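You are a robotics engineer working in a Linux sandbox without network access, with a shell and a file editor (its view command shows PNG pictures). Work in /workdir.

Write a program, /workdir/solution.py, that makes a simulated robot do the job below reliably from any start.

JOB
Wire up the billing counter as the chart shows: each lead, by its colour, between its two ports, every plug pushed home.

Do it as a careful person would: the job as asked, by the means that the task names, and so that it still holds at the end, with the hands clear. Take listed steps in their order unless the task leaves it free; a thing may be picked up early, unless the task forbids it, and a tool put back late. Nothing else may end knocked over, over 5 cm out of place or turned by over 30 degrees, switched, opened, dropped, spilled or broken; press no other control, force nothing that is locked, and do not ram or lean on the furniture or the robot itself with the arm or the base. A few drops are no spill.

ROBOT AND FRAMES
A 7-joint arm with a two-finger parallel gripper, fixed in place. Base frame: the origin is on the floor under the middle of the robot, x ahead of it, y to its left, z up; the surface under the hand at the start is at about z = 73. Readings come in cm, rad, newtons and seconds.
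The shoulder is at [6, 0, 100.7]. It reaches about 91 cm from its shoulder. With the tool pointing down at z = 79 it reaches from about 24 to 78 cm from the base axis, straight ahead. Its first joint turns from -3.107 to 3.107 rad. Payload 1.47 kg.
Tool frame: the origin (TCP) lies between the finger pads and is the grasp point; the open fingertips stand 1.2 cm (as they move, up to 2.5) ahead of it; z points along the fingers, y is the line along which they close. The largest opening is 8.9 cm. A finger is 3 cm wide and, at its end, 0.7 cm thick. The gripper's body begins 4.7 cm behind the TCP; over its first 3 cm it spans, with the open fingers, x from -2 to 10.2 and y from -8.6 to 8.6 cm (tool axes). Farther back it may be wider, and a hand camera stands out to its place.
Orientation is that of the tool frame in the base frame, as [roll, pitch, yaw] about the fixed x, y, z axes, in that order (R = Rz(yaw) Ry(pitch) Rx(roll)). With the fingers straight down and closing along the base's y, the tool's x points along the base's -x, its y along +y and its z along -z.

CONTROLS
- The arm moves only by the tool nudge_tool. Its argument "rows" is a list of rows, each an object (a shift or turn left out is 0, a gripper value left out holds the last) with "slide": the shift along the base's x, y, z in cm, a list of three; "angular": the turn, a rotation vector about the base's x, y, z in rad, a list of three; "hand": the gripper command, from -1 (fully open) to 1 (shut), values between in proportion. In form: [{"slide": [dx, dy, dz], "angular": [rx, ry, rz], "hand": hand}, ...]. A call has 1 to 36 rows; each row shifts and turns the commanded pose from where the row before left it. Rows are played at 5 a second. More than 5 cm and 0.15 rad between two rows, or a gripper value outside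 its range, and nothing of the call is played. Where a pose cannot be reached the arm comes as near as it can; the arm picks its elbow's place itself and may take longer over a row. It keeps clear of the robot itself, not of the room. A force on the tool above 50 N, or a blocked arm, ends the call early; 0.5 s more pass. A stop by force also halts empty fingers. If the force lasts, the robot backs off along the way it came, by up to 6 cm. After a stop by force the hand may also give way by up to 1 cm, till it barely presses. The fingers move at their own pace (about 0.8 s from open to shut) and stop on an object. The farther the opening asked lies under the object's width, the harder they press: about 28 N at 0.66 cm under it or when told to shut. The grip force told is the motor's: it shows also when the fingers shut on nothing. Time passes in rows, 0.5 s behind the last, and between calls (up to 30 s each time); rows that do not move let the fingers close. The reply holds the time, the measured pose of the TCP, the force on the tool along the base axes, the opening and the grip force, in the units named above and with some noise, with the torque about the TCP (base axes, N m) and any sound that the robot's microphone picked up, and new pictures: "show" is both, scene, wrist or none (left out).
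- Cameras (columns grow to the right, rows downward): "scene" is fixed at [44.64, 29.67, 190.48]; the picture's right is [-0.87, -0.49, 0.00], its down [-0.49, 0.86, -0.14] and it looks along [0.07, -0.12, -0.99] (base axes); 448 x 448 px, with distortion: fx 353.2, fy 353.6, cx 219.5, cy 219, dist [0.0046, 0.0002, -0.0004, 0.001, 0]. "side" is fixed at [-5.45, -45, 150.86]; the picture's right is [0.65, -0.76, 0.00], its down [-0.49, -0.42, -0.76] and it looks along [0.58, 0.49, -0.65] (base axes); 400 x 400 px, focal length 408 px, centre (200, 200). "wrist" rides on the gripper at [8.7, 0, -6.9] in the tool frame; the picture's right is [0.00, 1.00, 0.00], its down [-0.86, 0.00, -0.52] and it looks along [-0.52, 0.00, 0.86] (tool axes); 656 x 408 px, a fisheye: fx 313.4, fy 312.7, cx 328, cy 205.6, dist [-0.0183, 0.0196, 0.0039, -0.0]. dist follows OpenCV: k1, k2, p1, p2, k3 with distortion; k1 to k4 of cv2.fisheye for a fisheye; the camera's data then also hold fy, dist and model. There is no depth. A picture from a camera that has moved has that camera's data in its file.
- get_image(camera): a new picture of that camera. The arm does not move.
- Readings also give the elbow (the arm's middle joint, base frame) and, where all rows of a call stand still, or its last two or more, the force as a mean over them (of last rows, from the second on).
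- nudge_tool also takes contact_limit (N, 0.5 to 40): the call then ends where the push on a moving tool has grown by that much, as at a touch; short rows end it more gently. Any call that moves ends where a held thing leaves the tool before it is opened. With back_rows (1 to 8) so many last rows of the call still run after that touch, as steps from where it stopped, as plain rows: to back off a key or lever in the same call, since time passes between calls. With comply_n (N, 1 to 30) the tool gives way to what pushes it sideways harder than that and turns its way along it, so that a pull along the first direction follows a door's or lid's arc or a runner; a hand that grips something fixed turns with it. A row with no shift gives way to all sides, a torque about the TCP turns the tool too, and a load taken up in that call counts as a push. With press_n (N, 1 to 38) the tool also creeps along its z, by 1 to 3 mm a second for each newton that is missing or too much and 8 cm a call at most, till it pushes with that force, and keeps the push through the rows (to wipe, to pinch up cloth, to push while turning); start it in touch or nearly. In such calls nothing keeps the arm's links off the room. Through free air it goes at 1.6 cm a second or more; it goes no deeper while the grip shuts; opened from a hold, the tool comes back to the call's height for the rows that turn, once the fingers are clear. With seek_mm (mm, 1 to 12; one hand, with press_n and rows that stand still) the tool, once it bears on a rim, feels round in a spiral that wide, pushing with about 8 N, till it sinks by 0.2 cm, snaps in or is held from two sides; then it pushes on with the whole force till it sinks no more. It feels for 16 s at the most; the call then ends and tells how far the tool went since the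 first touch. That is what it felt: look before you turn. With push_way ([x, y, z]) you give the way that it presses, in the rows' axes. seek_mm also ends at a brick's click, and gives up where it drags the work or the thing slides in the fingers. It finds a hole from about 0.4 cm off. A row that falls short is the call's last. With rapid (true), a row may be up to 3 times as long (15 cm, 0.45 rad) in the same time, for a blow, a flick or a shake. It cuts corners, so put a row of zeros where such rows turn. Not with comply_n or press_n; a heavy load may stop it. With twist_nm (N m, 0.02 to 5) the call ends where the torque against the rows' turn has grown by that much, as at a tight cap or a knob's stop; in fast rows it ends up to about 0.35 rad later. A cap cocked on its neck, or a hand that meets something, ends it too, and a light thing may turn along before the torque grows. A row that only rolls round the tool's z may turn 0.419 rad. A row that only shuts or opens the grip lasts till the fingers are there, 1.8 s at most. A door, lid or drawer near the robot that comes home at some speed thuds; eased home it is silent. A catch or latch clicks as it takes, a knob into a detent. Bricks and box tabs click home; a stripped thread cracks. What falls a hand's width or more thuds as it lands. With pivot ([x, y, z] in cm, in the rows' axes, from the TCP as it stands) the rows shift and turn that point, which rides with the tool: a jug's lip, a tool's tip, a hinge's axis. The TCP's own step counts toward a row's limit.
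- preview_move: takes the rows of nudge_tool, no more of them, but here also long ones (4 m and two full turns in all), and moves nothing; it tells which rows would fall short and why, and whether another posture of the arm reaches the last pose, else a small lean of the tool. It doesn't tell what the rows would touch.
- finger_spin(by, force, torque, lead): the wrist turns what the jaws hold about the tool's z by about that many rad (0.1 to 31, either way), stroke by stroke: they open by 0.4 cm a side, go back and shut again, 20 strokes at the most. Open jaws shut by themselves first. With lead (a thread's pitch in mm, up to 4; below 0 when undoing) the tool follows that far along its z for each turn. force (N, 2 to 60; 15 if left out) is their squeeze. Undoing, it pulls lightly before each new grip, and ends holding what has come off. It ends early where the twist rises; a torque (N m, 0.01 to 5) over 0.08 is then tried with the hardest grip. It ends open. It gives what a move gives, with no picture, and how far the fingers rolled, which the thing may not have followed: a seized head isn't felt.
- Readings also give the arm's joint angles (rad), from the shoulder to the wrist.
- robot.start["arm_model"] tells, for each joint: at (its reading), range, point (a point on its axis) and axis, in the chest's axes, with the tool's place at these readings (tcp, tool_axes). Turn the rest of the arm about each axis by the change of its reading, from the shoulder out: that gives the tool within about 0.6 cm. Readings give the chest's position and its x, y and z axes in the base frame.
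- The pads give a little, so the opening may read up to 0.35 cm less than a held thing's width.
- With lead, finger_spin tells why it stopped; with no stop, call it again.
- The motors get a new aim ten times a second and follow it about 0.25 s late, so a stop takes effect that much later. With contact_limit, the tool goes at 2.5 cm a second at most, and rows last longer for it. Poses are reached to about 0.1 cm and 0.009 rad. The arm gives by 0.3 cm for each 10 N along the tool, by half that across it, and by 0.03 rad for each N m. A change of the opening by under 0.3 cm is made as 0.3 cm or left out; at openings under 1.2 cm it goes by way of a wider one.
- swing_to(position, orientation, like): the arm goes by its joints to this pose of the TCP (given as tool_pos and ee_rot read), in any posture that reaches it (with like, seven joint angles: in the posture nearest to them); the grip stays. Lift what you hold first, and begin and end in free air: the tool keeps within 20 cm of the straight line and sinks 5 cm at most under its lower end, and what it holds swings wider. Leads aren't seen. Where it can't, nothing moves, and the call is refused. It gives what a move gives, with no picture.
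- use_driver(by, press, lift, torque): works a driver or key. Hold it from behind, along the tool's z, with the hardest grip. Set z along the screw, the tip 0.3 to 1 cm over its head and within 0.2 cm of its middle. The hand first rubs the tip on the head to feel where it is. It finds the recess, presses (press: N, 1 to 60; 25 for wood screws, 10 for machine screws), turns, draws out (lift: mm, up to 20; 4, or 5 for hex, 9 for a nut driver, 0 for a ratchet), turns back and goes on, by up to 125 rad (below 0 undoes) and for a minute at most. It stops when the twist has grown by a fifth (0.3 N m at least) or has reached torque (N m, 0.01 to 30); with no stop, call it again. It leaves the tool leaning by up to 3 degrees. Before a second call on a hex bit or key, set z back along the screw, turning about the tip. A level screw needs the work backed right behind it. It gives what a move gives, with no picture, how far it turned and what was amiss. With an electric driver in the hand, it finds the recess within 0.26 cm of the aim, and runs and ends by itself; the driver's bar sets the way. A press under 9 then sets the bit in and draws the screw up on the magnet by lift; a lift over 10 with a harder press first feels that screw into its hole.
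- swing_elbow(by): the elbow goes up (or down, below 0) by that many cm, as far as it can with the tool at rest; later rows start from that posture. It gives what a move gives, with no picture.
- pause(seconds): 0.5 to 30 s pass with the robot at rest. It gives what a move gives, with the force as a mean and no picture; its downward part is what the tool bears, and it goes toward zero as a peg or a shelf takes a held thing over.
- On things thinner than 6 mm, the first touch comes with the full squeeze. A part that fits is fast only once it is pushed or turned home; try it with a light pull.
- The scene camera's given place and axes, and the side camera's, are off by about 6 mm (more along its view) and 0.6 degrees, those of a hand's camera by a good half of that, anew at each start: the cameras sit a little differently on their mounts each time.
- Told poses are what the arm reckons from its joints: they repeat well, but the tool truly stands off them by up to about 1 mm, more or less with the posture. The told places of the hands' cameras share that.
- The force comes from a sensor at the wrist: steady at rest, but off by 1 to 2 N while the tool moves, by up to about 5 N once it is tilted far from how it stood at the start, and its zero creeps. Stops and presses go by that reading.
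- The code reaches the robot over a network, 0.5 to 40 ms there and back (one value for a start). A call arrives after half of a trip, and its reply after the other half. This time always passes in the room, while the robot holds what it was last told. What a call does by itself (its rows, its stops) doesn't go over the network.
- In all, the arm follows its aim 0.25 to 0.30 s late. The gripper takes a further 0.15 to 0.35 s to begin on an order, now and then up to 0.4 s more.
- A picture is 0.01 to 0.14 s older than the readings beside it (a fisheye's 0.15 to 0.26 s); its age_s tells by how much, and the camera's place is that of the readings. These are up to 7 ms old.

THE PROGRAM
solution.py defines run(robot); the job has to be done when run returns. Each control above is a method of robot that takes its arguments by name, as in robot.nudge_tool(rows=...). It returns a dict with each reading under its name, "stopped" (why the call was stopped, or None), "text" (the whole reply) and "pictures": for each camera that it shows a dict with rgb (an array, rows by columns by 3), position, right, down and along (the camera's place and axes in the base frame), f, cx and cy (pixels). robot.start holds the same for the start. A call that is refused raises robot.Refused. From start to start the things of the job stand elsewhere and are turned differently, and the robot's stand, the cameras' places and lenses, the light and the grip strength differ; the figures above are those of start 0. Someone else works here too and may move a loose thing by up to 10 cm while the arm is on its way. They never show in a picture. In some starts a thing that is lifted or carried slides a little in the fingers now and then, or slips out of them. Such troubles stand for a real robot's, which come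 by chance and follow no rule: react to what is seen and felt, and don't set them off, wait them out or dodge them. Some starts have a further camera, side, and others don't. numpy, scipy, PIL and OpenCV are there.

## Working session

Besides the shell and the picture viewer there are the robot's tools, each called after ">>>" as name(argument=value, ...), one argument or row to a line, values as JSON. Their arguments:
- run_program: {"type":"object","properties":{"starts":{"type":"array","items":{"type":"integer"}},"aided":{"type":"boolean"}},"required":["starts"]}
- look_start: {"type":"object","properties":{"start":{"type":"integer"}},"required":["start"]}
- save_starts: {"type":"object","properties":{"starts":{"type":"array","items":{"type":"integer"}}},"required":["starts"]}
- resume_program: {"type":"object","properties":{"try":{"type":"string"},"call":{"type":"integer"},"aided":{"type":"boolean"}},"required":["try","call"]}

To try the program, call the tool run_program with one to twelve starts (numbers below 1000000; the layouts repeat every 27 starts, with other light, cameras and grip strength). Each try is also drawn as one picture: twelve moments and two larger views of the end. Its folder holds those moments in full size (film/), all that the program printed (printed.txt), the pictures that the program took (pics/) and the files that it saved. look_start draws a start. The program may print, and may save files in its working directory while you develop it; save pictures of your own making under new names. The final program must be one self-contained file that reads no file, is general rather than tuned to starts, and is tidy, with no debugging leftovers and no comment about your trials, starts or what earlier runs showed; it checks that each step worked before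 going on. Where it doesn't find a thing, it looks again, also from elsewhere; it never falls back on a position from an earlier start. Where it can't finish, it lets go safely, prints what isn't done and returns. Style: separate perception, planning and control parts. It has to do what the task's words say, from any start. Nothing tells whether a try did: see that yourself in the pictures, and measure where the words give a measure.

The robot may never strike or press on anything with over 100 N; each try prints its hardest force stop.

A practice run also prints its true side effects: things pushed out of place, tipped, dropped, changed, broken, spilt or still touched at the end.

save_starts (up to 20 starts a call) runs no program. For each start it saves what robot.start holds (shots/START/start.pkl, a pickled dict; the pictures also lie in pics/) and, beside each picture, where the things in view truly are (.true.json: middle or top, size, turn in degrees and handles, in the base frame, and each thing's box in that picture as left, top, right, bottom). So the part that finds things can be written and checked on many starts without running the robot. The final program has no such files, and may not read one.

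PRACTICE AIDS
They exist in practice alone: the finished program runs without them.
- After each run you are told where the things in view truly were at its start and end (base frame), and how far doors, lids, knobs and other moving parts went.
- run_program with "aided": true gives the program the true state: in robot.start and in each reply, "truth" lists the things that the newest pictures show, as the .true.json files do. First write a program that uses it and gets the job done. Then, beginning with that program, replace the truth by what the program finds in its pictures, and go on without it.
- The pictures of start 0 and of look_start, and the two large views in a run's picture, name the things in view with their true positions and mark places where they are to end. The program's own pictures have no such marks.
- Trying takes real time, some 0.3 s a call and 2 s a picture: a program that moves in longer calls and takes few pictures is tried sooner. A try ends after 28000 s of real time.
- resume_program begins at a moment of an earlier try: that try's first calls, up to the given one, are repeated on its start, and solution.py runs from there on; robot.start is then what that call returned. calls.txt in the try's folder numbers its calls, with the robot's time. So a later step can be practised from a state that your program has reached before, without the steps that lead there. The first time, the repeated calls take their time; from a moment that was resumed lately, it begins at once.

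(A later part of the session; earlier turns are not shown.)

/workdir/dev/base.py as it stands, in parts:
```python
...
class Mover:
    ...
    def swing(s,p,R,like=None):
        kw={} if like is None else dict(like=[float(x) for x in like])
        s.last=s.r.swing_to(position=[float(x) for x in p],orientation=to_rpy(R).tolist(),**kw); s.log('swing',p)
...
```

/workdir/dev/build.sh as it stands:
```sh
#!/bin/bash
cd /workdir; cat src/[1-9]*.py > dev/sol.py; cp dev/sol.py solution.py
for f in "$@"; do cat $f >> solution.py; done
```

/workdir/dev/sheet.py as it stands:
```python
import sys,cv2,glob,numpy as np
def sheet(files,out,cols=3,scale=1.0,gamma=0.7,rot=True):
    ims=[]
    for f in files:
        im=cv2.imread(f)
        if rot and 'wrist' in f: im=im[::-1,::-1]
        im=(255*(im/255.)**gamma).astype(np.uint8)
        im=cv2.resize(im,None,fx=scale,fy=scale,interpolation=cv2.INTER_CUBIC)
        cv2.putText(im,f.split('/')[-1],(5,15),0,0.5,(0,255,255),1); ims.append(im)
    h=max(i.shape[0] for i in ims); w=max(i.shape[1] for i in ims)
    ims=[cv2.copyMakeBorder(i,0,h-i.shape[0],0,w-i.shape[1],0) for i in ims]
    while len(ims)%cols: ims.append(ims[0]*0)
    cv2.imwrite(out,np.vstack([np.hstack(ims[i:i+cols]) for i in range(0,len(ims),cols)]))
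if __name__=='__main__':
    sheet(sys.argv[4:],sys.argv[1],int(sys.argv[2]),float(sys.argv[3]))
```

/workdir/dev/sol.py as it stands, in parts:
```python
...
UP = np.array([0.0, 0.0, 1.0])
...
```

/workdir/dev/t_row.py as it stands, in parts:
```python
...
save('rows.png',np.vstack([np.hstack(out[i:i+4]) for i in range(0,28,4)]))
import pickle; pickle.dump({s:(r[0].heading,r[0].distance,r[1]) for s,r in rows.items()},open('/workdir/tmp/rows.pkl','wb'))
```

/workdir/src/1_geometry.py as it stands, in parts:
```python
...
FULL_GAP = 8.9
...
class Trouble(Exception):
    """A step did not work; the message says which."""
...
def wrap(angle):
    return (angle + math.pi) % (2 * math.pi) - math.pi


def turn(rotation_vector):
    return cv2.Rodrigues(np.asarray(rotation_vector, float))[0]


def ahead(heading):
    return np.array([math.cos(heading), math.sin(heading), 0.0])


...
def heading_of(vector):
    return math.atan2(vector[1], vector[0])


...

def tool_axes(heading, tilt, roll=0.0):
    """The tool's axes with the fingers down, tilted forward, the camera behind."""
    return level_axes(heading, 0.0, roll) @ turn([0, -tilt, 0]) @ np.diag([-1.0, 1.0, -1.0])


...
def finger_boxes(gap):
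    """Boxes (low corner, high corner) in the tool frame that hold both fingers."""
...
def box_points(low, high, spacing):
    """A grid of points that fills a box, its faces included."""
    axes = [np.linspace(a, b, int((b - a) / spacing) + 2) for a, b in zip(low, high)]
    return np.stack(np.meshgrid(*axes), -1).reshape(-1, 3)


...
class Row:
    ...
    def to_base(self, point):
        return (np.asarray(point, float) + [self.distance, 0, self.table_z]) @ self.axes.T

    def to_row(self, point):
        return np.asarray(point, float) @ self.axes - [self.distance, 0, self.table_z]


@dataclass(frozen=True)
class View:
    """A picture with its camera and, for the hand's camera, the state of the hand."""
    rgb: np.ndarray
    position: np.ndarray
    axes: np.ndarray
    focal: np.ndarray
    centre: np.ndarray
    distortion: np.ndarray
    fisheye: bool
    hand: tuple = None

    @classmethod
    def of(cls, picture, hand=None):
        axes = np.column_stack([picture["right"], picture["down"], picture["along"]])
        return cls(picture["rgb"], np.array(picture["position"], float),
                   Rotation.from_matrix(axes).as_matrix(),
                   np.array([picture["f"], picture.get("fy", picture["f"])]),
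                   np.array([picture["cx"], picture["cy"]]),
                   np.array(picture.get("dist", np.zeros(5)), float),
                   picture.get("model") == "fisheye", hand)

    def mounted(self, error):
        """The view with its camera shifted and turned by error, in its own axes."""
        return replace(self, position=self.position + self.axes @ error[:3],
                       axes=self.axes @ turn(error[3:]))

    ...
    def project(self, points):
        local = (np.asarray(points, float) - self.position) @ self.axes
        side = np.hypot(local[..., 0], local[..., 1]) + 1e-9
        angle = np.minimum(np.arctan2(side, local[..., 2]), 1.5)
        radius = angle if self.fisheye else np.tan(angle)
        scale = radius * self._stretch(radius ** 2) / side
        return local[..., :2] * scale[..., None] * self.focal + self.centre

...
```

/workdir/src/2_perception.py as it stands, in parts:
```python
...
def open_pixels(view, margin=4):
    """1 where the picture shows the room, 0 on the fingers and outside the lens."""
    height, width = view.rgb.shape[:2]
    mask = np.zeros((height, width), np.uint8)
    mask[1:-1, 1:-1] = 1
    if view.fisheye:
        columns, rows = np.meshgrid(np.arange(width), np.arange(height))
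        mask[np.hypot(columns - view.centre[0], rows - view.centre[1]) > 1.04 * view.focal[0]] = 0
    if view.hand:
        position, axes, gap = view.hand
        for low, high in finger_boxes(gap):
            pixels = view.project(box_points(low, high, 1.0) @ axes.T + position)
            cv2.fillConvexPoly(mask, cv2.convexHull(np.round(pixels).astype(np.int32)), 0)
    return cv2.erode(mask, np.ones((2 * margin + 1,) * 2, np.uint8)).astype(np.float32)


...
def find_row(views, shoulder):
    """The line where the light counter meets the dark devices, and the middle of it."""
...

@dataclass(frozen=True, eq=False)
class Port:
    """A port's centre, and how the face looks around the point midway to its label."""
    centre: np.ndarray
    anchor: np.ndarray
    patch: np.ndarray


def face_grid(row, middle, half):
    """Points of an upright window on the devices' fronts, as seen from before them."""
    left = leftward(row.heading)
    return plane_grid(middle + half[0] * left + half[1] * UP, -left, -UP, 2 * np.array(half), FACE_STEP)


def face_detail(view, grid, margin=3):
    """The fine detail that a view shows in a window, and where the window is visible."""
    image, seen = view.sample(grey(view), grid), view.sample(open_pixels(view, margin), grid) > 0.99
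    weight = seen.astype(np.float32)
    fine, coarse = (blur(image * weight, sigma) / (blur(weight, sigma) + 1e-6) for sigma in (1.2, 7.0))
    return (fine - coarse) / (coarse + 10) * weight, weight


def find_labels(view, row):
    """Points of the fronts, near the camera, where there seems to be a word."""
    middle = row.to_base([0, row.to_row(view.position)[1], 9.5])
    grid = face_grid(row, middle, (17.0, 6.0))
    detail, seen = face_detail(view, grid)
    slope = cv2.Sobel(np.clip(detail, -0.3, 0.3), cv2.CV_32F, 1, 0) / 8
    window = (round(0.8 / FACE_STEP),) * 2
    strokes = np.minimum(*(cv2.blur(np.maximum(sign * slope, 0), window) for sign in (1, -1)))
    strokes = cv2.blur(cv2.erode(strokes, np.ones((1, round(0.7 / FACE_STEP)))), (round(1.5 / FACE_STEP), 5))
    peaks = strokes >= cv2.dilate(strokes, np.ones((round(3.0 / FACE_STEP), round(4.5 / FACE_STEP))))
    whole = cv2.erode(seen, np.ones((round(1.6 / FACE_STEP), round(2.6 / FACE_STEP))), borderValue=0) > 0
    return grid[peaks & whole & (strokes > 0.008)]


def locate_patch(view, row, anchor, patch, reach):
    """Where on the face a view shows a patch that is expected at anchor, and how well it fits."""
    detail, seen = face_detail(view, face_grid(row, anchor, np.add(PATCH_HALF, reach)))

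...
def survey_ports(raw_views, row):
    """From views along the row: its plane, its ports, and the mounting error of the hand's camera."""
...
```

```bash
cd /workdir; python - <<'E'
import re
s=open('src/1_geometry.py').read()
s=s.replace('''def tool_axes(heading, tilt, roll=0.0):''','''@dataclass(frozen=True, eq=False)
class Pose:
    """A position with axes (as columns)."""
    position: np.ndarray
    axes: np.ndarray

    def place(self, points):
        return np.asarray(points, float) @ self.axes.T + self.position

    def local(self, points):
        return (np.asarray(points, float) - self.position) @ self.axes

    def then(self, other):
        return Pose(self.place(other.position), self.axes @ other.axes)

    def inverse(self):
        return Pose(self.local([0, 0, 0]), self.axes.T)

    def shifted(self, by):
        return Pose(self.position + by, self.axes)

    def gap_to(self, other):
        """The shift and the turn, about the base's axes, that lead to another pose."""
        return other.position - self.position, Rotation.from_matrix(other.axes @ self.axes.T).as_rotvec()


def along(start, poses, step, step_turn=0.13):
    """Evenly spaced poses on straight lines from start through the given ones."""
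    path = []
    for pose in poses:
        shift, rotation = start.gap_to(pose)
        count = max(1, math.ceil(np.linalg.norm(shift) / step), math.ceil(np.linalg.norm(rotation) / step_turn))
        path += [Pose(start.position + shift * part, turn(rotation * part) @ start.axes)
                 for part in np.arange(1, count + 1) / count]
        start = pose
    return path


def tool_axes(heading, tilt, roll=0.0):''')
s=s.replace('''        return np.asarray(point, float) @ self.axes - [self.distance, 0, self.table_z]
''','''        return np.asarray(point, float) @ self.axes - [self.distance, 0, self.table_z]

    def tool_pose(self, point, tilt=0.0, heading=0.0, roll=0.0):
        return Pose(self.to_base(point), tool_axes(self.heading + heading, tilt, roll))
''')
s=s.replace("    hand: tuple = None\n","    tool: Pose = None\n    gap: float = None\n")
s=s.replace("def of(cls, picture, hand=None):","def of(cls, picture, tool=None, gap=None):").replace('== "fisheye", hand)','== "fisheye", tool, gap)')
open('src/1_geometry.py','w').write(s)
s=open('src/2_perception.py').read()
s=s.replace('''    if view.hand:
        position, axes, gap = view.hand
        for low, high in finger_boxes(gap):
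            pixels = view.project(box_points(low, high, 1.0) @ axes.T + position)
''','''    if view.tool:
        for low, high in finger_boxes(view.gap):
            pixels = view.project(view.tool.place(box_points(low, high, 1.0)))
''')
open('src/2_perception.py','w').write(s)
E
cat > src/3_planning.py <<'E'


# =============================================================================
# Planning: postures, viewpoints, grasps and the order of the work
# =============================================================================

class Kinematics:
    """The arm's model, used to choose between its postures before it moves."""

    def __init__(self, start):
        model = start["arm_model"]
        chest = Pose(np.array(start["chest position"]), np.array(start["chest axes"]).T)
        self.zero, self.limits = np.array(model["at"]), np.array(model["range"])
        self.points = chest.place(model["point"])
        self.directions = np.array(model["axis"]) @ chest.axes.T
        self.tool = chest.then(Pose(np.array(model["tcp"]), np.array(model["tool_axes"]).T))
        self.shoulder = self.points[1]

    def forward(self, joints):
        """The tool's pose, and how each joint shifts it (in units of 30 cm) and turns it."""
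        link, points, directions = Pose(np.zeros(3), np.eye(3)), [], []
        for point, direction, angle in zip(self.points, self.directions, joints - self.zero):
            points.append(link.place(point))
            directions.append(link.axes @ direction)
            rotation = turn(direction * angle)
            link = link.then(Pose(point - rotation @ point, rotation))
        tool = link.then(self.tool)
        return tool, np.hstack([np.cross(directions, tool.position - points) / 30, directions]).T

    def solve(self, pose, joints):
        """Joint angles near the given ones that reach a pose, or None."""
        low, high = self.limits[:, 0] + 0.03, self.limits[:, 1] - 0.03
        low[3] = 0.8
        for _ in range(25):
            tool, jacobian = self.forward(joints)
            shift, rotation = tool.gap_to(pose)
            error = np.concatenate([shift / 30, rotation])
            if np.linalg.norm(error) < 3e-3:
                return joints
            free = np.ones(7, bool)
            for _ in range(2):
                usable = jacobian * free
                step = usable.T @ np.linalg.solve(usable @ usable.T + 1e-4 * np.eye(6), error)
                free &= ~(((joints <= low) & (step < 0)) | ((joints >= high) & (step > 0)))
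            joints = np.clip(joints + step * min(1.0, 0.4 / np.abs(step).max()), low, high)
        return None

    def bearing(self, pose):
        return heading_of(pose.position - self.shoulder)

    def posture(self, pose, side):
        """An elbow-up posture for a pose, with the last joint wound for work on the left (1) or right (-1)."""
        offset = wrap(self.bearing(pose) - heading_of(pose.axes[:, 1]) + math.pi / 2)
        last = np.clip(offset - side * math.pi, -3.0, 3.0)
        return self.solve(pose, np.array([self.bearing(pose), 0.3, 0.0, 1.9, 0.0, 0.8, last]))

    def strain(self, poses, side):
        """How far the elbow and the wrist must swing aside along a path; infinite where it is out of reach."""
        joints, worst = self.posture(poses[0], side), 0.0
        for pose in along(poses[0], poses[1:], 6.0, 0.25) or poses:
            joints = None if joints is None else self.solve(pose, joints)
            if joints is None:
                return math.inf
            worst = max(worst, abs(joints[2]), abs(joints[4]) / 2)
        return worst

    def best_side(self, poses):
        strain, side = min((self.strain(poses, side), side) for side in (1, -1))
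        return side, strain


def hub_pose(row, shoulder, lateral):
    """A pose high above the counter where the hand can turn freely."""
    into, left, _ = row.to_row(shoulder)
    return row.tool_pose([max(-22.0, min(into + 34, -16.0)), np.clip(lateral, left - 45, left + 45), 24.0])


def survey_pose(row, lateral, number, side):
    """Viewpoints along the row; they differ in turn, which reveals how the camera is mounted."""
    into, height, tilt, heading, roll = ((-7.5, 13.0, 0.35, 0.0, 0.0), (-7.5, 15.0, 0.12, -0.4, 0.0),
                                         (-7.5, 10.0, 0.26, 0.0, 0.25), (-7.5, 13.0, 0.3, 0.3, -0.15))[number % 4]
    return row.tool_pose([into, lateral, height], tilt, side * heading, side * roll)
E
cat > src/4_control.py <<'E'


# =============================================================================
# Control: moving, looking, gripping and pushing
# =============================================================================

MAX_ROWS = 36
SETTLING_ROWS = [{}] * 3


def hand_value(gap):
    return float(np.clip(1 - 2 * gap / FULL_GAP, -1, 1))


def tool_pose_of(reply):
    return Pose(np.array(reply["tool_pos"], float), Rotation.from_euler("xyz", reply["ee_rot"]).as_matrix())


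def rows_for(start, path):
    steps = (before.gap_to(after) for before, after in zip([start] + path, path))
    return [{"slide": shift.tolist(), "angular": rotation.tolist()} for shift, rotation in steps]


class Arm:
    """The robot's controls together with its latest readings."""

    def __init__(self, robot):
        self.robot, self.reply = robot, robot.start
        self.model = Kinematics(robot.start)
        self.mount = np.zeros(6)

    @property
    def pose(self):
        return tool_pose_of(self.reply)

    @property
    def gap(self):
        return self.reply["finger_gap"]

    @property
    def force(self):
        return np.array(self.reply["force"], float)

    @property
    def joints(self):
        return np.array(self.reply["joint angles"], float)

    def view(self):
        """The hand camera's picture that came with the latest reply."""
        return View.of(self.reply["pictures"]["wrist"], self.pose, self.gap).mounted(self.mount)

    def play(self, rows, **options):
        self.reply = self.robot.nudge_tool(rows=rows, **options)

    def go(self, *poses, step=4.5, gap=None, limit=None, look=False):
        """Move through poses.  False if something is in the way; Trouble if they are out of reach."""
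        rows = rows_for(self.pose, along(self.pose, poses, step))
        if gap is not None:
            rows[0]["hand"] = hand_value(gap)
        if look:
            rows += SETTLING_ROWS
        for first in range(0, len(rows), MAX_ROWS):
            options = {"contact_limit": limit} if limit else {}
            if look and first + MAX_ROWS >= len(rows):
                options["show"] = "wrist"
            self.play(rows[first:first + MAX_ROWS], **options)
            if self.reply["stopped"]:
                return False
        shift, rotation = self.pose.gap_to(poses[-1])
        if np.linalg.norm(shift) > 1.0 or np.linalg.norm(rotation) > 0.06:
            raise Trouble("a pose was out of the arm's reach")
        return True

    def look(self, *poses, gap=None):
        """The hand camera's view, at rest, from the last of the poses."""
        if not self.go(*poses or [self.pose], gap=gap, look=True):
            raise Trouble("the hand met something on its way to a viewpoint")
        return self.view()

    def unwind(self, side):
        """Take the plain posture for work on one side; the empty hand stays where it is."""
        pose = self.pose
        like = self.model.posture(pose, side)
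        if like is not None and np.abs(like - self.joints).max() > 0.35:
            self.reply = self.robot.swing_to(position=pose.position.tolist(), like=like.tolist(),
                                             orientation=Rotation.from_matrix(pose.axes).as_euler("xyz").tolist())
E
cat > dev/tail_survey.py <<'E'


import pickle
def run(robot):
    np.set_printoptions(precision=2,suppress=True,linewidth=200)
    arm=Arm(robot); sh=arm.model.shoulder
    def log(w): print(w,'t',arm.reply['time_s'],arm.pose.position,arm.joints,arm.reply['stopped'])
    row,middle=find_row([arm.view(),View.of(robot.start['pictures']['scene'])],sh)
    print(row,middle,row.to_row(sh))
    views=[]; extra=[]
    lat=row.to_row(arm.pose.position)[1]
    first=1 if lat>middle else -1
    for side in (first,-first):
        lateral=middle+side*3.5; outermost=lateral
        here=row.to_row(arm.pose.position)
        arm.go(hub_pose(row,sh,here[1]))
        extra.append(arm.look(hub_pose(row,sh,middle+side*18))); log('hub')
        arm.unwind(side); log('unwound')
        for n in range(12):
            pose=survey_pose(row,lateral,n,side)
            if arm.model.posture(pose,side) is None:
                print('unreachable',lateral); pose=survey_pose(row,lateral,0,side)
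                if arm.model.posture(pose,side) is None: print('really'); break
            try: v=arm.look(pose)
            except Trouble as e: log(str(e)); break
            log(f'station {lateral:.1f}'); views.append(v)
            L=[row.to_row(p)[1]*side for p in find_labels(v,row)]
            outermost=side*max([outermost*side]+L)
            if n>1 and (lateral-outermost)*side>0: break
            lateral+=side*7
    pickle.dump((views,extra,row),open('survey.pkl','wb'))
    row,ports,mount=survey_ports(views,row); print(row,mount.round(4).tolist(),len(ports))
    L=[row.to_row(p.centre)[1] for p in ports]; mid=(max(L)+min(L))/2
    print('dist',row.distance-sh@ahead(row.heading),'ends',min(L)-row.to_row(sh)[1],max(L)-row.to_row(sh)[1])
    arm.go(hub_pose(row,sh,row.to_row(arm.pose.position)[1]))
    for dy,into,h,t in ((0,-16,42,0.55),(-10,-10,36,0.6)):
        extra.append(arm.look(row.tool_pose([into,mid+dy,h],t))); log('chart')
    pickle.dump((views,extra,row),open('chart.pkl','wb'))
E
python - <<'E'
s=open('/workdir/dev/tail_survey.py').read()
s=s.replace("pickle.dump((views,extra,row),open('survey.pkl','wb'))","pickle.dump((flat(views),flat(extra),vars(row)),open('survey.pkl','wb'))").replace("pickle.dump((views,extra,row),open('chart.pkl','wb'))","pickle.dump((flat(extra),vars(row),mount,[vars(p) for p in ports]),open('chart.pkl','wb'))")
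s=s.replace("import pickle\n","import pickle\ndef flat(V): return [dict(vars(v),tool=vars(v.tool)) for v in V]\n")
open('/workdir/dev/tail_survey.py','w').write(s)
E
bash dev/build.sh dev/tail_survey.py; python -c "import solution"
```

```text
(no output)
```

>>> run_program(
  starts=[1,5,8],
)

```text
start 1: the program ran to its end; ended at 57 s after 21 calls; force stops 0; side effects: none; picture: runs/011_start1/film.png
truly, at the start (base frame, cm): yellow lead middle [43.4, 57.9, 73.3]; yellow plug middle [57.7, 58.4, 73.7], turned -103.0 degrees; yellow plug middle [56.1, 51.4, 73.7], turned -102.0 degrees; blue lead middle [38.5, 47.8, 73.3]; blue plug middle [51.5, 42.4, 73.6], turned -127.0 degrees; blue plug middle [47.1, 36.6, 73.6], turned -127.0 degrees; purple lead middle [38.6, 31.7, 73.3]; purple plug middle [52.0, 27.4, 73.6], turned -123.0 degrees; purple plug middle [48.1, 21.3, 73.6], turned -123.0 degrees; green lead middle [38.4, 14.4, 73.3]; green plug middle [52.6, 13.1, 73.7], turned -110.0 degrees; green plug middle [50.2, 6.3, 73.7], turned -110.0 degrees; red lead middle [38.6, -3.8, 73.3]; red plug middle [52.5, -5.8, 73.7], turned -113.0 degrees; red plug middle [49.7, -12.4, 73.7], turned -113.0 degrees; orange lead middle [43.0, -17.8, 73.3]
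truly, at the end (base frame, cm): yellow lead middle [43.4, 57.9, 73.3]; yellow plug middle [57.7, 58.4, 73.7], turned -103.0 degrees; yellow plug middle [56.1, 51.4, 73.7], turned -102.0 degrees; blue lead middle [38.5, 47.8, 73.3]; blue plug middle [51.5, 42.4, 73.6], turned -127.0 degrees; blue plug middle [47.1, 36.6, 73.6], turned -127.0 degrees; purple lead middle [38.6, 31.7, 73.3]; purple plug middle [52.0, 27.4, 73.6], turned -123.0 degrees; purple plug middle [48.1, 21.3, 73.6], turned -123.0 degrees; green lead middle [38.4, 14.4, 73.3]; green plug middle [52.6, 13.1, 73.7], turned -110.0 degrees; green plug middle [50.2, 6.3, 73.7], turned -110.0 degrees; red lead middle [38.6, -3.8, 73.3]; red plug middle [52.5, -5.8, 73.7], turned -113.0 degrees; red plug middle [49.7, -12.4, 73.7], turned -113.0 degrees; orange lead middle [43.0, -17.8, 73.3]
Row(heading=np.float64(0.0), distance=61.5, table_z=73.0) 16.002399999999998 [-55.5   0.   27.7]
hub t 3.5 [40.04 -1.95 97.03] [ 1.09 -0.81 -0.92  2.41 -0.63  1.35 -2.63] None
unwound t 10.4 [40.02 -1.91 96.98] [-0.43 -0.47  0.33  2.46  0.16  1.14  2.94] None
station 12.5 t 12.8 [53.98 12.4  86.05] [-1.51 -0.36  1.83  2.39  0.62  0.38  2.99] None
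station 5.5 t 14.8 [54.04  5.55 88.05] [-1.77 -0.3   1.84  2.22  0.48  0.78  2.5 ] None
station -1.5 t 16.8 [53.95 -1.51 82.97] [-1.77 -0.55  1.87  2.39  0.61  0.41  2.76] None
station -8.5 t 18.8 [54.03 -8.48 86.06] [-2.03 -0.25  1.85  2.38  0.76  0.48  2.68] None
station -15.5 t 20.6 [ 54.02 -15.54  85.92] [-2.35 -0.27  2.02  2.33  0.81  0.48  2.19] None
hub t 26.4 [40.11 34.09 96.99] [-1.3  -1.52  1.06  1.86  1.36  2.05  3.06] None
unwound t 33.1 [40.13 34.06 96.99] [ 0.73  0.04  0.05  1.98  0.01  1.12 -2.37] None
station 19.5 t 35.5 [53.93 19.5  86.  ] [ 0.53  0.15 -0.13  2.31 -0.33  0.38 -2.45] None
station 26.5 t 37.5 [54.01 26.52 88.06] [ 0.6   0.3  -0.07  1.94 -0.11  0.83 -2.13] None
station 33.5 t 39.5 [54.05 33.52 82.88] [ 0.51  0.39  0.09  2.1   0.08  0.31 -2.59] None
station 40.5 t 41.5 [54.02 40.47 86.07] [ 0.83  0.51 -0.07  1.74 -0.36  0.72 -2.44] None
station 47.5 t 43.4 [53.99 47.55 85.98] [ 0.95  0.65 -0.13  1.52 -0.27  0.76 -2.12] None
unreachable 54.502399999999994
station 54.5 t 45.0 [54.02 54.51 85.98] [ 0.98  0.86 -0.1   1.16 -0.25  0.92 -2.08] None
station 61.5 t 46.8 [54.   61.42 83.07] [ 0.9   1.04  0.04  0.96 -0.13  0.79 -2.11] None
[ 0.   20.39 10.43] 0.0491 modular
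[ 0.   11.98 10.44] 0.0501 USB
[ 0.   16.17 10.43] 0.0499 USB
[ 0.   24.58 10.42] 0.0536 video
[ 0.    7.78 10.44] 0.0512 DC
[ 0.   34.68  4.01] 0.0674 USB
[0.   1.99 4.03] 0.0445 modular
[ 0.   -6.28  4.09] 0.0453 modular
[ 0.   54.73  3.99] 0.0427 video
[ 0.   44.62  3.92] 0.0421 modular
[ -0.   -12.32   4.13] 0.0428 video
Row(heading=np.float64(-0.00016053817589683025), distance=61.48226823461857, table_z=73.0) [0.2624, -0.0752, -0.0029, 0.0003, 0.0018, -0.0026] 11
dist 55.48226869722771 ends -12.322805287630953 54.7308507656682
chart t 55.6 [ 45.38  21.15 114.92] [ 0.73 -0.44 -0.07  2.13 -0.41  1.05 -2.35] None
chart t 57.4 [ 51.54  11.19 109.01] [ 0.64 -0.46 -0.3   2.33 -0.49  0.73 -2.52] None

start 5: the program ran to its end; ended at 61 s after 21 calls; force stops 0; side effects: none; picture: runs/011_start5/film.png
truly, at the start (base frame, cm): yellow lead middle [13.5, 47.1, 73.3]; yellow plug middle [12.0, 61.3, 73.7], turned -9.0 degrees; yellow plug middle [19.1, 60.3, 73.7], turned -9.0 degrees; blue lead middle [19.2, 34.5, 73.3]; blue plug middle [21.6, 49.0, 73.6], turned -19.0 degrees; blue plug middle [27.3, 45.0, 73.6], turned -27.0 degrees; purple lead middle [31.5, 34.2, 73.3]; purple plug middle [37.0, 47.1, 73.6], turned -36.0 degrees; purple plug middle [42.8, 42.8, 73.6], turned -42.0 degrees; green lead middle [38.0, 19.2, 73.3]; green plug middle [47.4, 29.9, 73.7], turned -56.0 degrees; green plug middle [51.4, 24.0, 73.7], turned -56.0 degrees; red lead middle [59.6, 8.6, 73.8]; red plug middle [59.5, 22.6, 73.7], turned -15.0 degrees; red plug middle [66.5, 20.7, 73.7], turned -15.0 degrees; orange lead middle [50.0, 4.3, 73.3]
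truly, at the end (base frame, cm): yellow lead middle [13.5, 47.1, 73.3]; yellow plug middle [12.0, 61.3, 73.7], turned -9.0 degrees; yellow plug middle [19.1, 60.3, 73.7], turned -9.0 degrees; blue lead middle [19.2, 34.5, 73.3]; blue plug middle [21.6, 49.0, 73.6], turned -19.0 degrees; blue plug middle [27.3, 45.0, 73.6], turned -27.0 degrees; purple lead middle [31.5, 34.2, 73.3]; purple plug middle [37.0, 47.1, 73.6], turned -36.0 degrees; purple plug middle [42.8, 42.8, 73.6], turned -42.0 degrees; green lead middle [38.0, 19.2, 73.3]; green plug middle [47.4, 29.9, 73.7], turned -56.0 degrees; green plug middle [51.4, 24.0, 73.7], turned -56.0 degrees; red lead middle [59.6, 8.6, 73.8]; red plug middle [59.5, 22.6, 73.7], turned -15.0 degrees; red plug middle [66.5, 20.7, 73.7], turned -15.0 degrees; orange lead middle [50.0, 4.3, 73.3]
Row(heading=np.float64(0.7853981633974483), distance=65.42859046319126, table_z=73.0) -6.356889962867076 [-61.16  -4.24  27.71]
hub t 4.0 [47.95 13.53 97.01] [ 1.9  -0.72 -1.31  2.09 -0.71  1.34 -3.06] None
unwound t 11.1 [47.95 13.51 97.01] [ 0.39 -0.09 -0.08  2.14 -0.01  1.1   2.67] None
station -9.9 t 13.5 [47.89 33.98 85.95] [0.49 0.2  0.18 2.27 0.03 0.33 3.  ] None
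station -16.9 t 15.6 [52.97 28.98 88.06] [0.34 0.3  0.2  1.94 0.02 0.81 2.48] None
station -23.9 t 17.6 [57.81 24.18 83.  ] [ 0.58  0.36 -0.13  2.12 -0.31  0.35  3.06] None
station -30.9 t 19.7 [62.79 19.17 85.98] [0.22 0.4  0.07 1.93 0.34 0.57 2.69] None
station -37.9 t 21.6 [67.72 14.15 86.01] [0.11 0.48 0.09 1.81 0.29 0.58 2.31] None
hub t 26.9 [22.44 38.93 96.97] [-0.26 -0.58  1.22  2.16  0.57  1.26  3.06] None
unwound t 34.2 [22.41 38.89 96.96] [ 1.06 -0.15  0.1   2.2   0.02  1.1  -2.77] None
station -2.9 t 36.5 [43.02 38.98 86.01] [ 0.76  0.19  0.05  2.28 -0.05  0.32 -3.07] None
station 4.1 t 38.6 [38.02 43.9  87.97] [ 0.93  0.27  0.03  1.98 -0.11  0.79 -2.49] None
station 11.1 t 40.7 [33.08 48.88 83.01] [ 0.69  0.34  0.35  2.17  0.2   0.33 -3.06] None
station 18.1 t 42.7 [28.15 53.81 85.98] [ 1.06  0.35  0.16  2.01 -0.47  0.55 -2.67] None
station 25.1 t 44.6 [23.11 58.74 86.01] [ 1.19  0.42  0.14  1.91 -0.45  0.55 -2.27] None
station 32.1 t 46.7 [18.27 63.66 88.1 ] [ 1.28  0.65  0.18  1.41 -0.24  1.04 -1.99] None
station 39.1 t 48.7 [13.26 68.62 82.98] [ 1.23  0.7   0.27  1.61 -0.27  0.52 -2.27] None
[-0.   -4.02 10.42] 0.0572 USB
[-0.   -8.25 10.43] 0.0561 USB
[ 0.    0.18 10.43] 0.0572 modular
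[  0.   -12.47  10.4 ] 0.0537 DC
[ 0.    4.38 10.4 ] 0.0365 video
[  0.   -26.56   4.06] 0.0536 modular
[ 0.   14.49  4.01] 0.076 USB
[ 0.   24.48  4.05] 0.0541 modular
[  0.   -32.57   4.04] 0.0535 USB
[ -0.   -18.28   4.05] 0.0443 modular
[-0.   34.5   4.02] 0.0597 video
[  0.   -18.29   4.05] 0.0443 modular
Row(heading=np.float64(0.7855500847211146), distance=66.41083862871149, table_z=73.0) [0.1047, 0.0176, -1.0873, 0.0016, 0.0102, -0.0042] 11
dist 62.14762826070224 ends -28.336815449220854 38.736750328369126
chart t 59.0 [ 34.93  36.31 114.92] [ 0.99 -0.45 -0.05  2.16 -0.13  0.89 -2.93] None
chart t 60.8 [ 46.25  33.53 109.  ] [ 1.36 -0.33 -0.62  2.2  -0.25  0.62 -3.06] None

start 8: the program ran to its end; ended at 55 s after 21 calls; force stops 0; side effects: none; picture: runs/011_start8/film.png
truly, at the start (base frame, cm): yellow lead middle [31.2, 43.3, 73.3]; yellow plug middle [45.3, 45.8, 73.7], turned -94.0 degrees; yellow plug middle [44.7, 38.6, 73.7], turned -94.0 degrees; blue lead middle [34.2, 27.9, 73.4]; blue plug middle [48.3, 29.2, 73.6], turned -102.0 degrees; blue plug middle [46.9, 22.0, 73.6], turned -97.0 degrees; purple lead middle [43.8, 22.0, 73.3]; purple plug middle [58.0, 23.9, 73.6], turned -96.0 degrees; purple plug middle [56.6, 16.8, 73.6], turned -96.0 degrees; green lead middle [40.4, -5.6, 73.3]; green plug middle [53.7, -0.9, 73.7], turned -92.0 degrees; green plug middle [54.5, -8.2, 73.7], turned -84.0 degrees; red lead middle [30.2, -7.7, 73.3]; red plug middle [43.4, -4.7, 73.7], turned -98.0 degrees; red plug middle [44.1, -12.2, 73.7], turned -92.0 degrees; orange lead middle [33.3, -27.6, 73.3]
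truly, at the end (base frame, cm): yellow lead middle [31.2, 43.3, 73.3]; yellow plug middle [45.3, 45.8, 73.7], turned -94.0 degrees; yellow plug middle [44.7, 38.6, 73.7], turned -94.0 degrees; blue lead middle [34.2, 27.9, 73.4]; blue plug middle [48.3, 29.2, 73.6], turned -102.0 degrees; blue plug middle [46.9, 22.0, 73.6], turned -97.0 degrees; purple lead middle [43.8, 22.0, 73.3]; purple plug middle [58.0, 23.9, 73.6], turned -96.0 degrees; purple plug middle [56.6, 16.8, 73.6], turned -96.0 degrees; green lead middle [40.4, -5.6, 73.3]; green plug middle [53.7, -0.9, 73.7], turned -92.0 degrees; green plug middle [54.5, -8.2, 73.7], turned -84.0 degrees; red lead middle [30.2, -7.7, 73.3]; red plug middle [43.4, -4.7, 73.7], turned -98.0 degrees; red plug middle [44.1, -12.2, 73.7], turned -92.0 degrees; orange lead middle [33.3, -27.6, 73.3]
Row(heading=np.float64(0.0), distance=61.01000000000002, table_z=73.0) 3.9824000000000024 [-55.    -0.02  27.7 ]
hub t 3.4 [40.03 21.99 97.06] [ 1.78 -0.49 -1.06  2.24 -0.45  1.19 -2.19] None
unwound t 5.5 [40.03 22.03 97.03] [ 0.57 -0.21  0.    2.25  0.    1.1  -2.57] None
station 7.5 t 7.8 [53.55  7.46 86.  ] [ 0.37  0.03 -0.21  2.48 -0.18  0.28 -2.82] None
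station 14.5 t 9.9 [53.45 14.54 88.04] [ 0.46  0.14 -0.14  2.17 -0.08  0.74 -2.37] None
station 21.5 t 11.9 [53.57 21.47 82.95] [ 0.33  0.23  0.09  2.33  0.35  0.26 -3.01] None
station 28.5 t 13.9 [53.51 28.44 86.  ] [ 0.7   0.28 -0.12  2.1  -0.37  0.55 -2.57] None
station 35.5 t 15.7 [53.5  35.52 86.03] [ 0.85  0.38 -0.17  1.97 -0.32  0.55 -2.19] None
station 42.5 t 17.7 [53.54 42.47 87.94] [ 0.84  0.61 -0.1   1.46 -0.06  1.02 -1.95] None
station 49.5 t 19.7 [53.51 49.48 83.06] [ 0.78  0.66  0.04  1.64 -0.08  0.48 -2.24] None
hub t 25.2 [ 39.99 -13.98  96.97] [ 0.74 -0.65 -0.95  2.35 -0.55  1.26 -3.06] None
unwound t 32.4 [ 39.99 -13.99  96.95] [-0.4  -0.34  0.01  2.38 -0.    1.11  2.75] None
station 0.5 t 35.9 [53.46  0.53 85.94] [-1.59 -0.46  1.65  2.43  0.98  0.5   2.45] None
station -6.5 t 37.9 [53.53 -6.57 88.08] [-1.96 -0.42  1.74  2.21  0.65  0.86  2.12] None
station -13.5 t 39.9 [ 53.52 -13.53  83.02] [-2.05 -0.62  1.87  2.35  0.93  0.45  2.26] None
station -20.5 t 41.9 [ 53.49 -20.49  86.06] [-2.42 -0.47  1.9   2.2   1.02  0.75  2.27] None
station -27.5 t 43.7 [ 53.5  -27.54  85.93] [-2.68 -0.52  2.03  2.1   1.05  0.74  1.83] None
[ 0.    1.83 10.45] 0.0553 USB
[ 0.    6.03 10.46] 0.0574 USB
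[-0.   10.26 10.49] 0.0562 modular
[ 0.   -2.38 10.42] 0.0576 DC
[ 0.   14.46 10.47] 0.0725 video
[ 0.   24.57  4.08] 0.0816 USB
[  0.   -16.44   3.99] 0.0642 modular
[ 0.   34.57  4.12] 0.0603 modular
[ -0.   -22.45   4.04] 0.0588 video
[ 0.   44.59  4.1 ] 0.0618 video
[ 0.   -8.16  4.03] 0.0567 modular
Row(heading=np.float64(-0.001545170585280445), distance=61.52916355658934, table_z=73.0) [0.1342, -0.0327, 0.0288, 0.0039, 0.0063, 0.0022] 11
dist 55.519143536190604 ends -22.44032334111901 44.594542351772645
chart t 53.0 [ 45.62  11.03 114.98] [-1.28 -1.31  0.71  2.17  1.1   1.59  2.58] None
chart t 54.7 [ 51.52   0.94 109.03] [-1.46 -1.2   0.89  2.29  1.26  1.36  2.33] None
```

```bash
cd /workdir; python dev/sheet.py tmp/s.png 3 0.9 runs/011_start5/pics/*wrist.png; python dev/sheet.py tmp/s2.png 3 0.9 runs/011_start1/pics/*wrist.png
```

```text
(no output)
```

View /workdir/tmp/s.png

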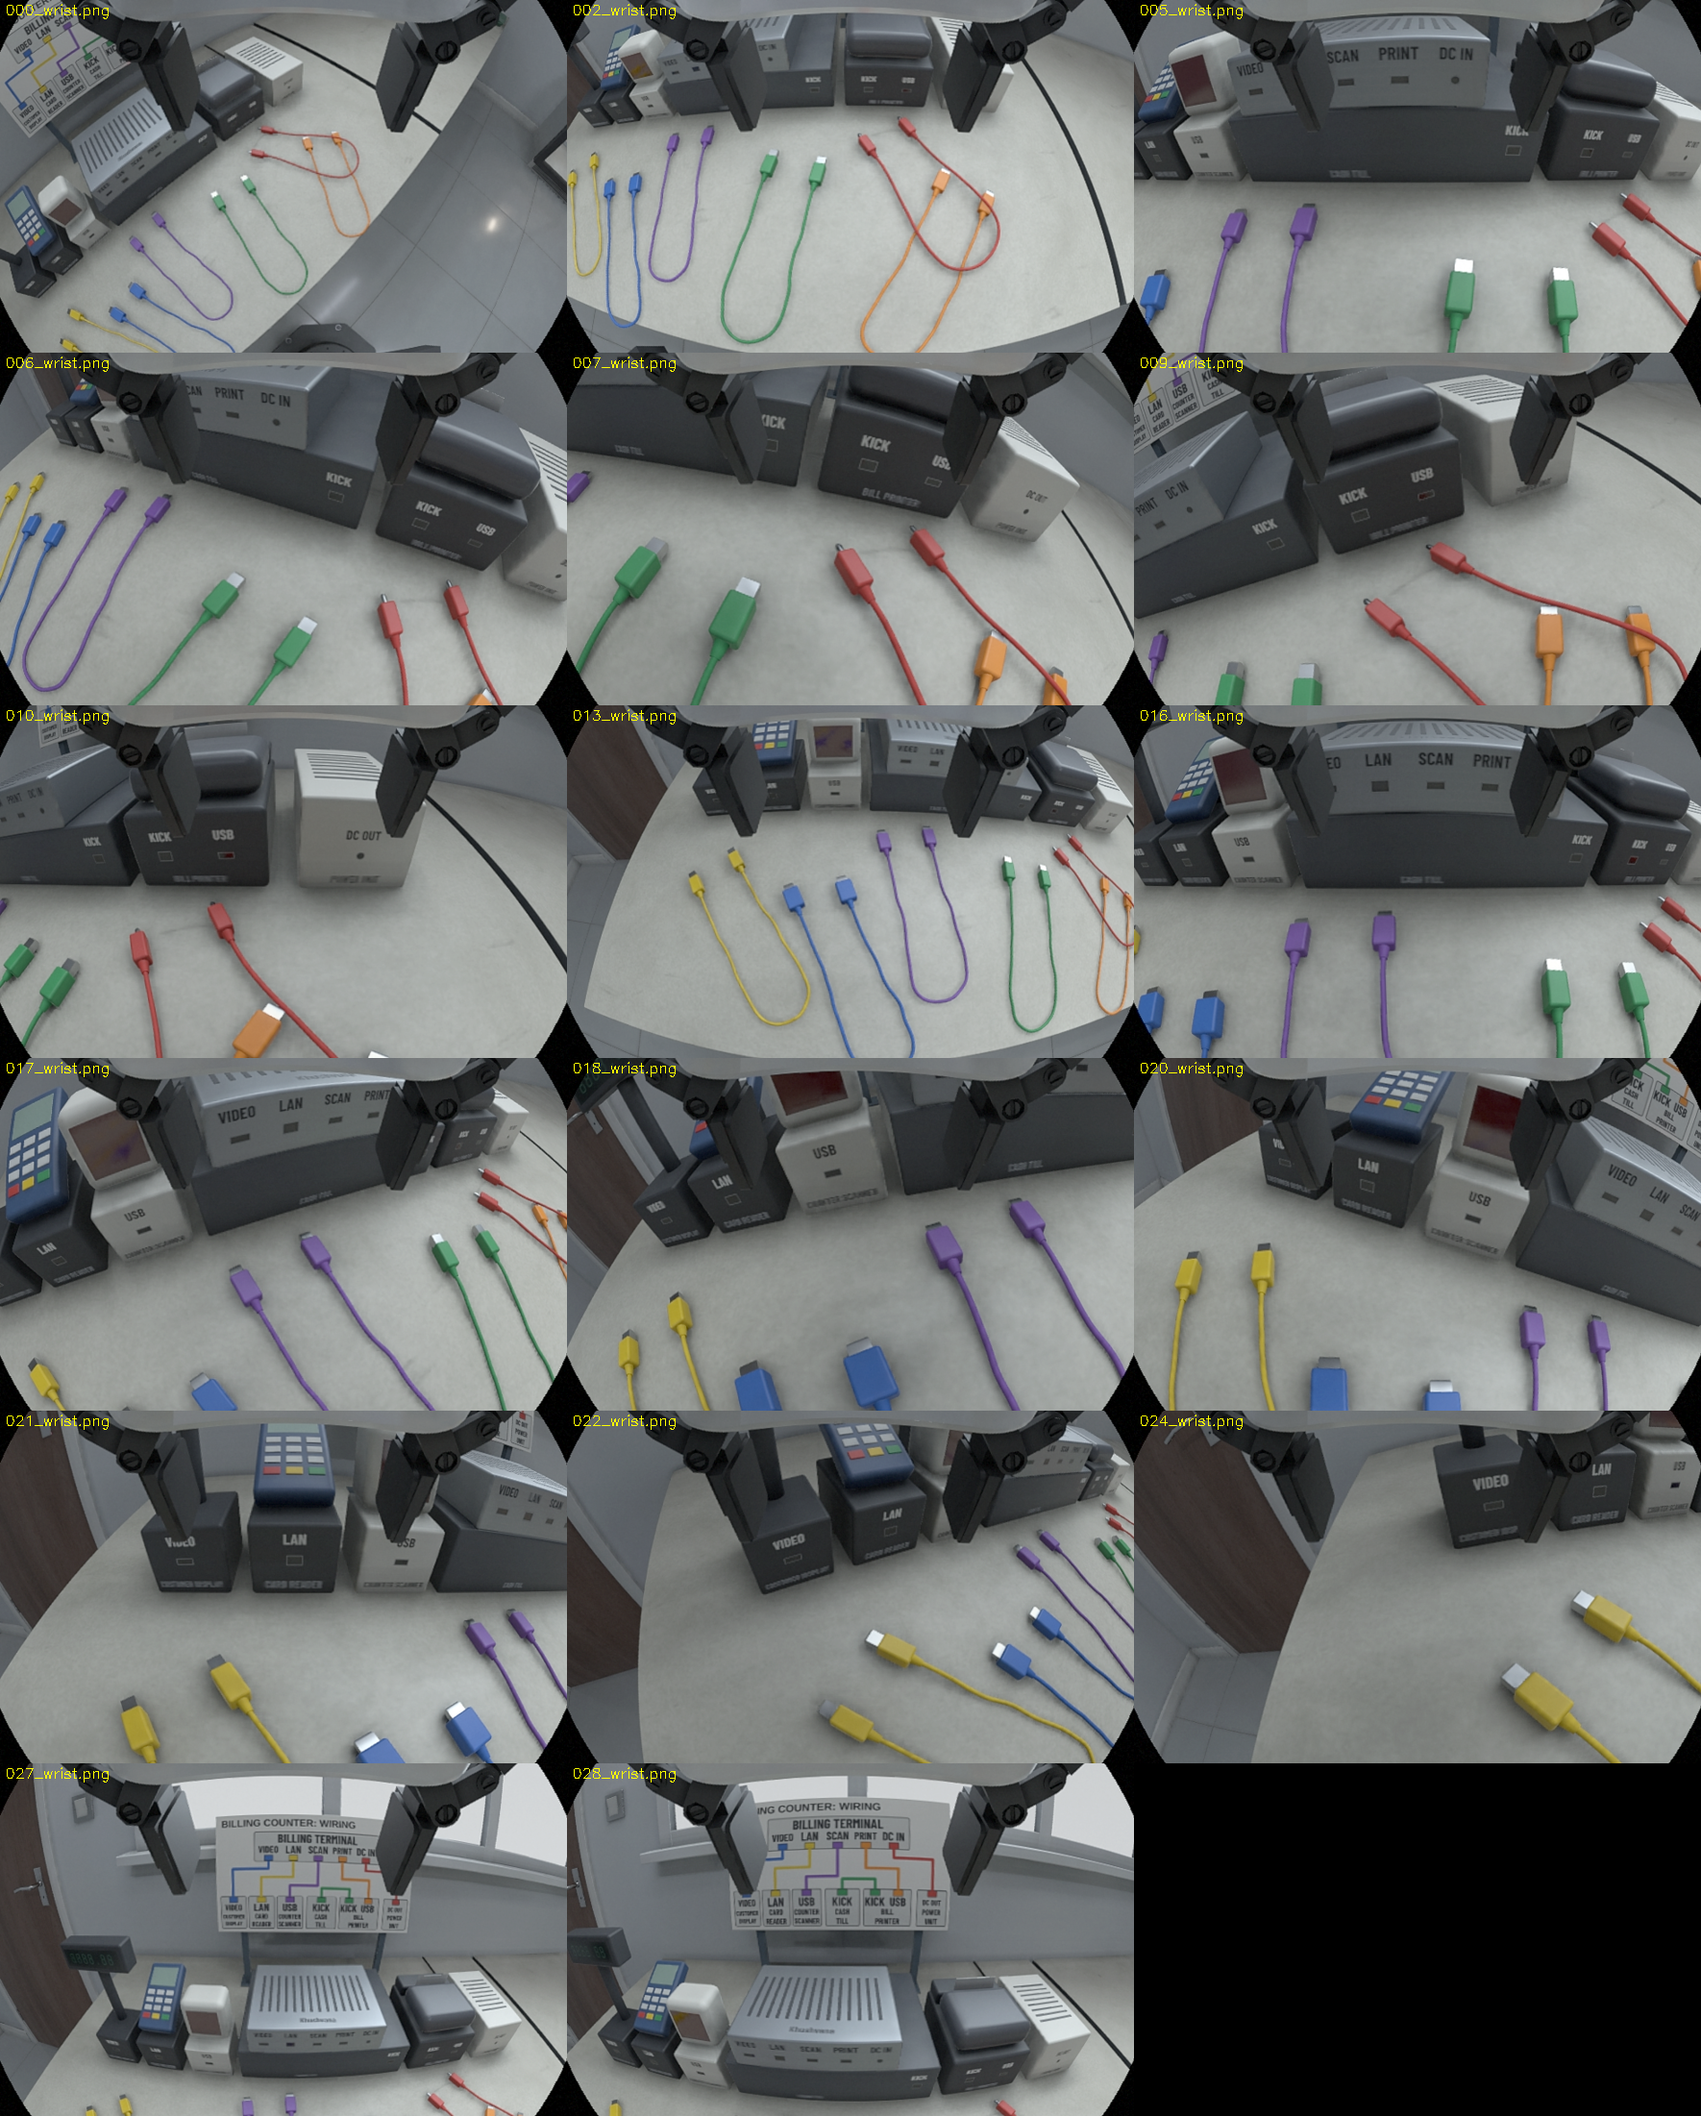

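```bash
cd /workdir; python - <<'E'
s=open('src/3_planning.py').read()
a=s.index("    def bearing(self, pose):")
s=s[:a]+'''    def bearing(self, pose):
        return heading_of(pose.position - self.shoulder)

    def twist(self, pose):
        """How far the hand is turned to the right of the arm's bearing.

        With no twist the last joint is just beyond either end of its range, so the arm has two
        postures: side 1 for twists above zero, and side -1 for those below.
        """
        return wrap(self.bearing(pose) - heading_of(pose.axes[:, 1]) + math.pi / 2)

    def posture(self, pose, side):
        """The plain, elbow-up joint angles for a pose, or None if it is out of reach."""
        last = np.clip(self.twist(pose) - side * math.pi, -3.0, 3.0)
        return self.solve(pose, np.array([self.bearing(pose), 0.3, 0.0, 1.9, 0.0, 0.8, last]))

    def reaches(self, pose):
        return self.posture(pose, 1 if self.twist(pose) > 0 else -1) is not None

    def for_side(self, pose, side):
        """The pose, turned just enough to suit a side."""
        lack = max(0.0, 0.15 - side * self.twist(pose))
        return Pose(pose.position, turn(-side * lack * UP) @ pose.axes)


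def hub_pose(row, shoulder, lateral):
    """A pose high above the counter where the hand can turn freely."""
    into, left, _ = row.to_row(shoulder)
    return row.tool_pose([max(-22.0, min(into + 34, -16.0)), np.clip(lateral, left - 45, left + 45), 24.0])


def survey_pose(row, lateral, number, side):
    """Viewpoints along the row; they differ in turn, which reveals how the camera is mounted."""
    height, tilt, heading, roll = ((15.5, 0.3, -0.12, 0.0), (17.5, 0.15, -0.4, 0.0),
                                   (10.0, 0.22, -0.1, 0.25), (15.5, 0.35, 0.25, -0.15))[number % 4]
    return row.tool_pose([-7.5, lateral, height], tilt, side * heading, side * roll)


def chart_pose(row, lateral):
    return row.tool_pose([-17.0, lateral, 47.0], 0.65)
'''
open('src/3_planning.py','w').write(s)
s=open('src/4_control.py').read()
a=s.index("    def unwind(self, side):")
s=s[:a]+'''    def swing(self, pose, side):
        """Go to a pose in free air by the joints, and end in the plain posture of a side."""
        pose = self.model.for_side(pose, side)
        like = self.model.posture(pose, side)
        if like is None:
            raise Trouble("a pose was out of the arm's reach")
        self.reply = self.robot.swing_to(position=pose.position.tolist(), like=like.tolist(),
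                                         orientation=Rotation.from_matrix(pose.axes).as_euler("xyz").tolist())
        if self.reply["stopped"]:
            raise Trouble("the arm met something while it swung round")
'''
open('src/4_control.py','w').write(s)
E
cat > dev/tail_survey.py <<'E'


import pickle
def flat(V): return [dict(vars(v),tool=vars(v.tool)) for v in V]
def run(robot):
    np.set_printoptions(precision=2,suppress=True,linewidth=200)
    arm=Arm(robot); sh=arm.model.shoulder
    def log(w): open('log.txt','a').write(f"{w} t {arm.reply['time_s']} {arm.pose.position} {arm.joints} {arm.reply['stopped']}\n")
    row,middle=find_row([arm.view(),View.of(robot.start['pictures']['scene'])],sh)
    views=[]; extra=[]
    centre=row.to_row(sh)[1]
    first=1 if arm.joints[6]<0 else -1
    for side in (first,-first):
        lateral=centre+side*3.5; outermost=lateral
        arm.swing(hub_pose(row,sh,centre+side*18),side); log('hub')
        extra.append(arm.look())
        for n in range(12):
            pose=survey_pose(row,lateral,n,side)
            if not arm.model.reaches(pose):
                log(f'unreachable {lateral}'); pose=survey_pose(row,lateral,3,side)
                if not arm.model.reaches(pose): log('really'); break
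            try: v=arm.look(pose)
            except Trouble as e: log(str(e)); break
            log(f'station {lateral:.1f}'); views.append(v)
            L=[row.to_row(p)[1]*side for p in find_labels(v,row)]
            outermost=side*max([outermost*side]+L)
            if n>1 and (lateral-outermost)*side>0: break
            lateral+=side*7
        arm.go(hub_pose(row,sh,row.to_row(arm.pose.position)[1]))
    pickle.dump((flat(views),flat(extra),vars(row)),open('survey.pkl','wb'))
    row,ports,mount=survey_ports(views,row); print(row,mount.round(4).tolist(),len(ports),len(views))
    L=[row.to_row(p.centre)[1] for p in ports]; mid=(max(L)+min(L))/2
    print('dist',row.distance-sh@ahead(row.heading),'ends',min(L)-row.to_row(sh)[1],max(L)-row.to_row(sh)[1])
    p=chart_pose(row,mid); side=1 if arm.model.twist(p)>0 else -1
    arm.swing(hub_pose(row,sh,mid),side)
    extra.append(arm.look(arm.model.for_side(p,side))); log('chart')
    pickle.dump((flat(extra),vars(row),mount,[vars(p) for p in ports]),open('chart.pkl','wb'))
E
sed -i '/print(np.round(row.to_row(centre), 2), round/d' src/2_perception.py
bash dev/build.sh dev/tail_survey.py; python -c "import solution"
```

```text
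(no output)
```

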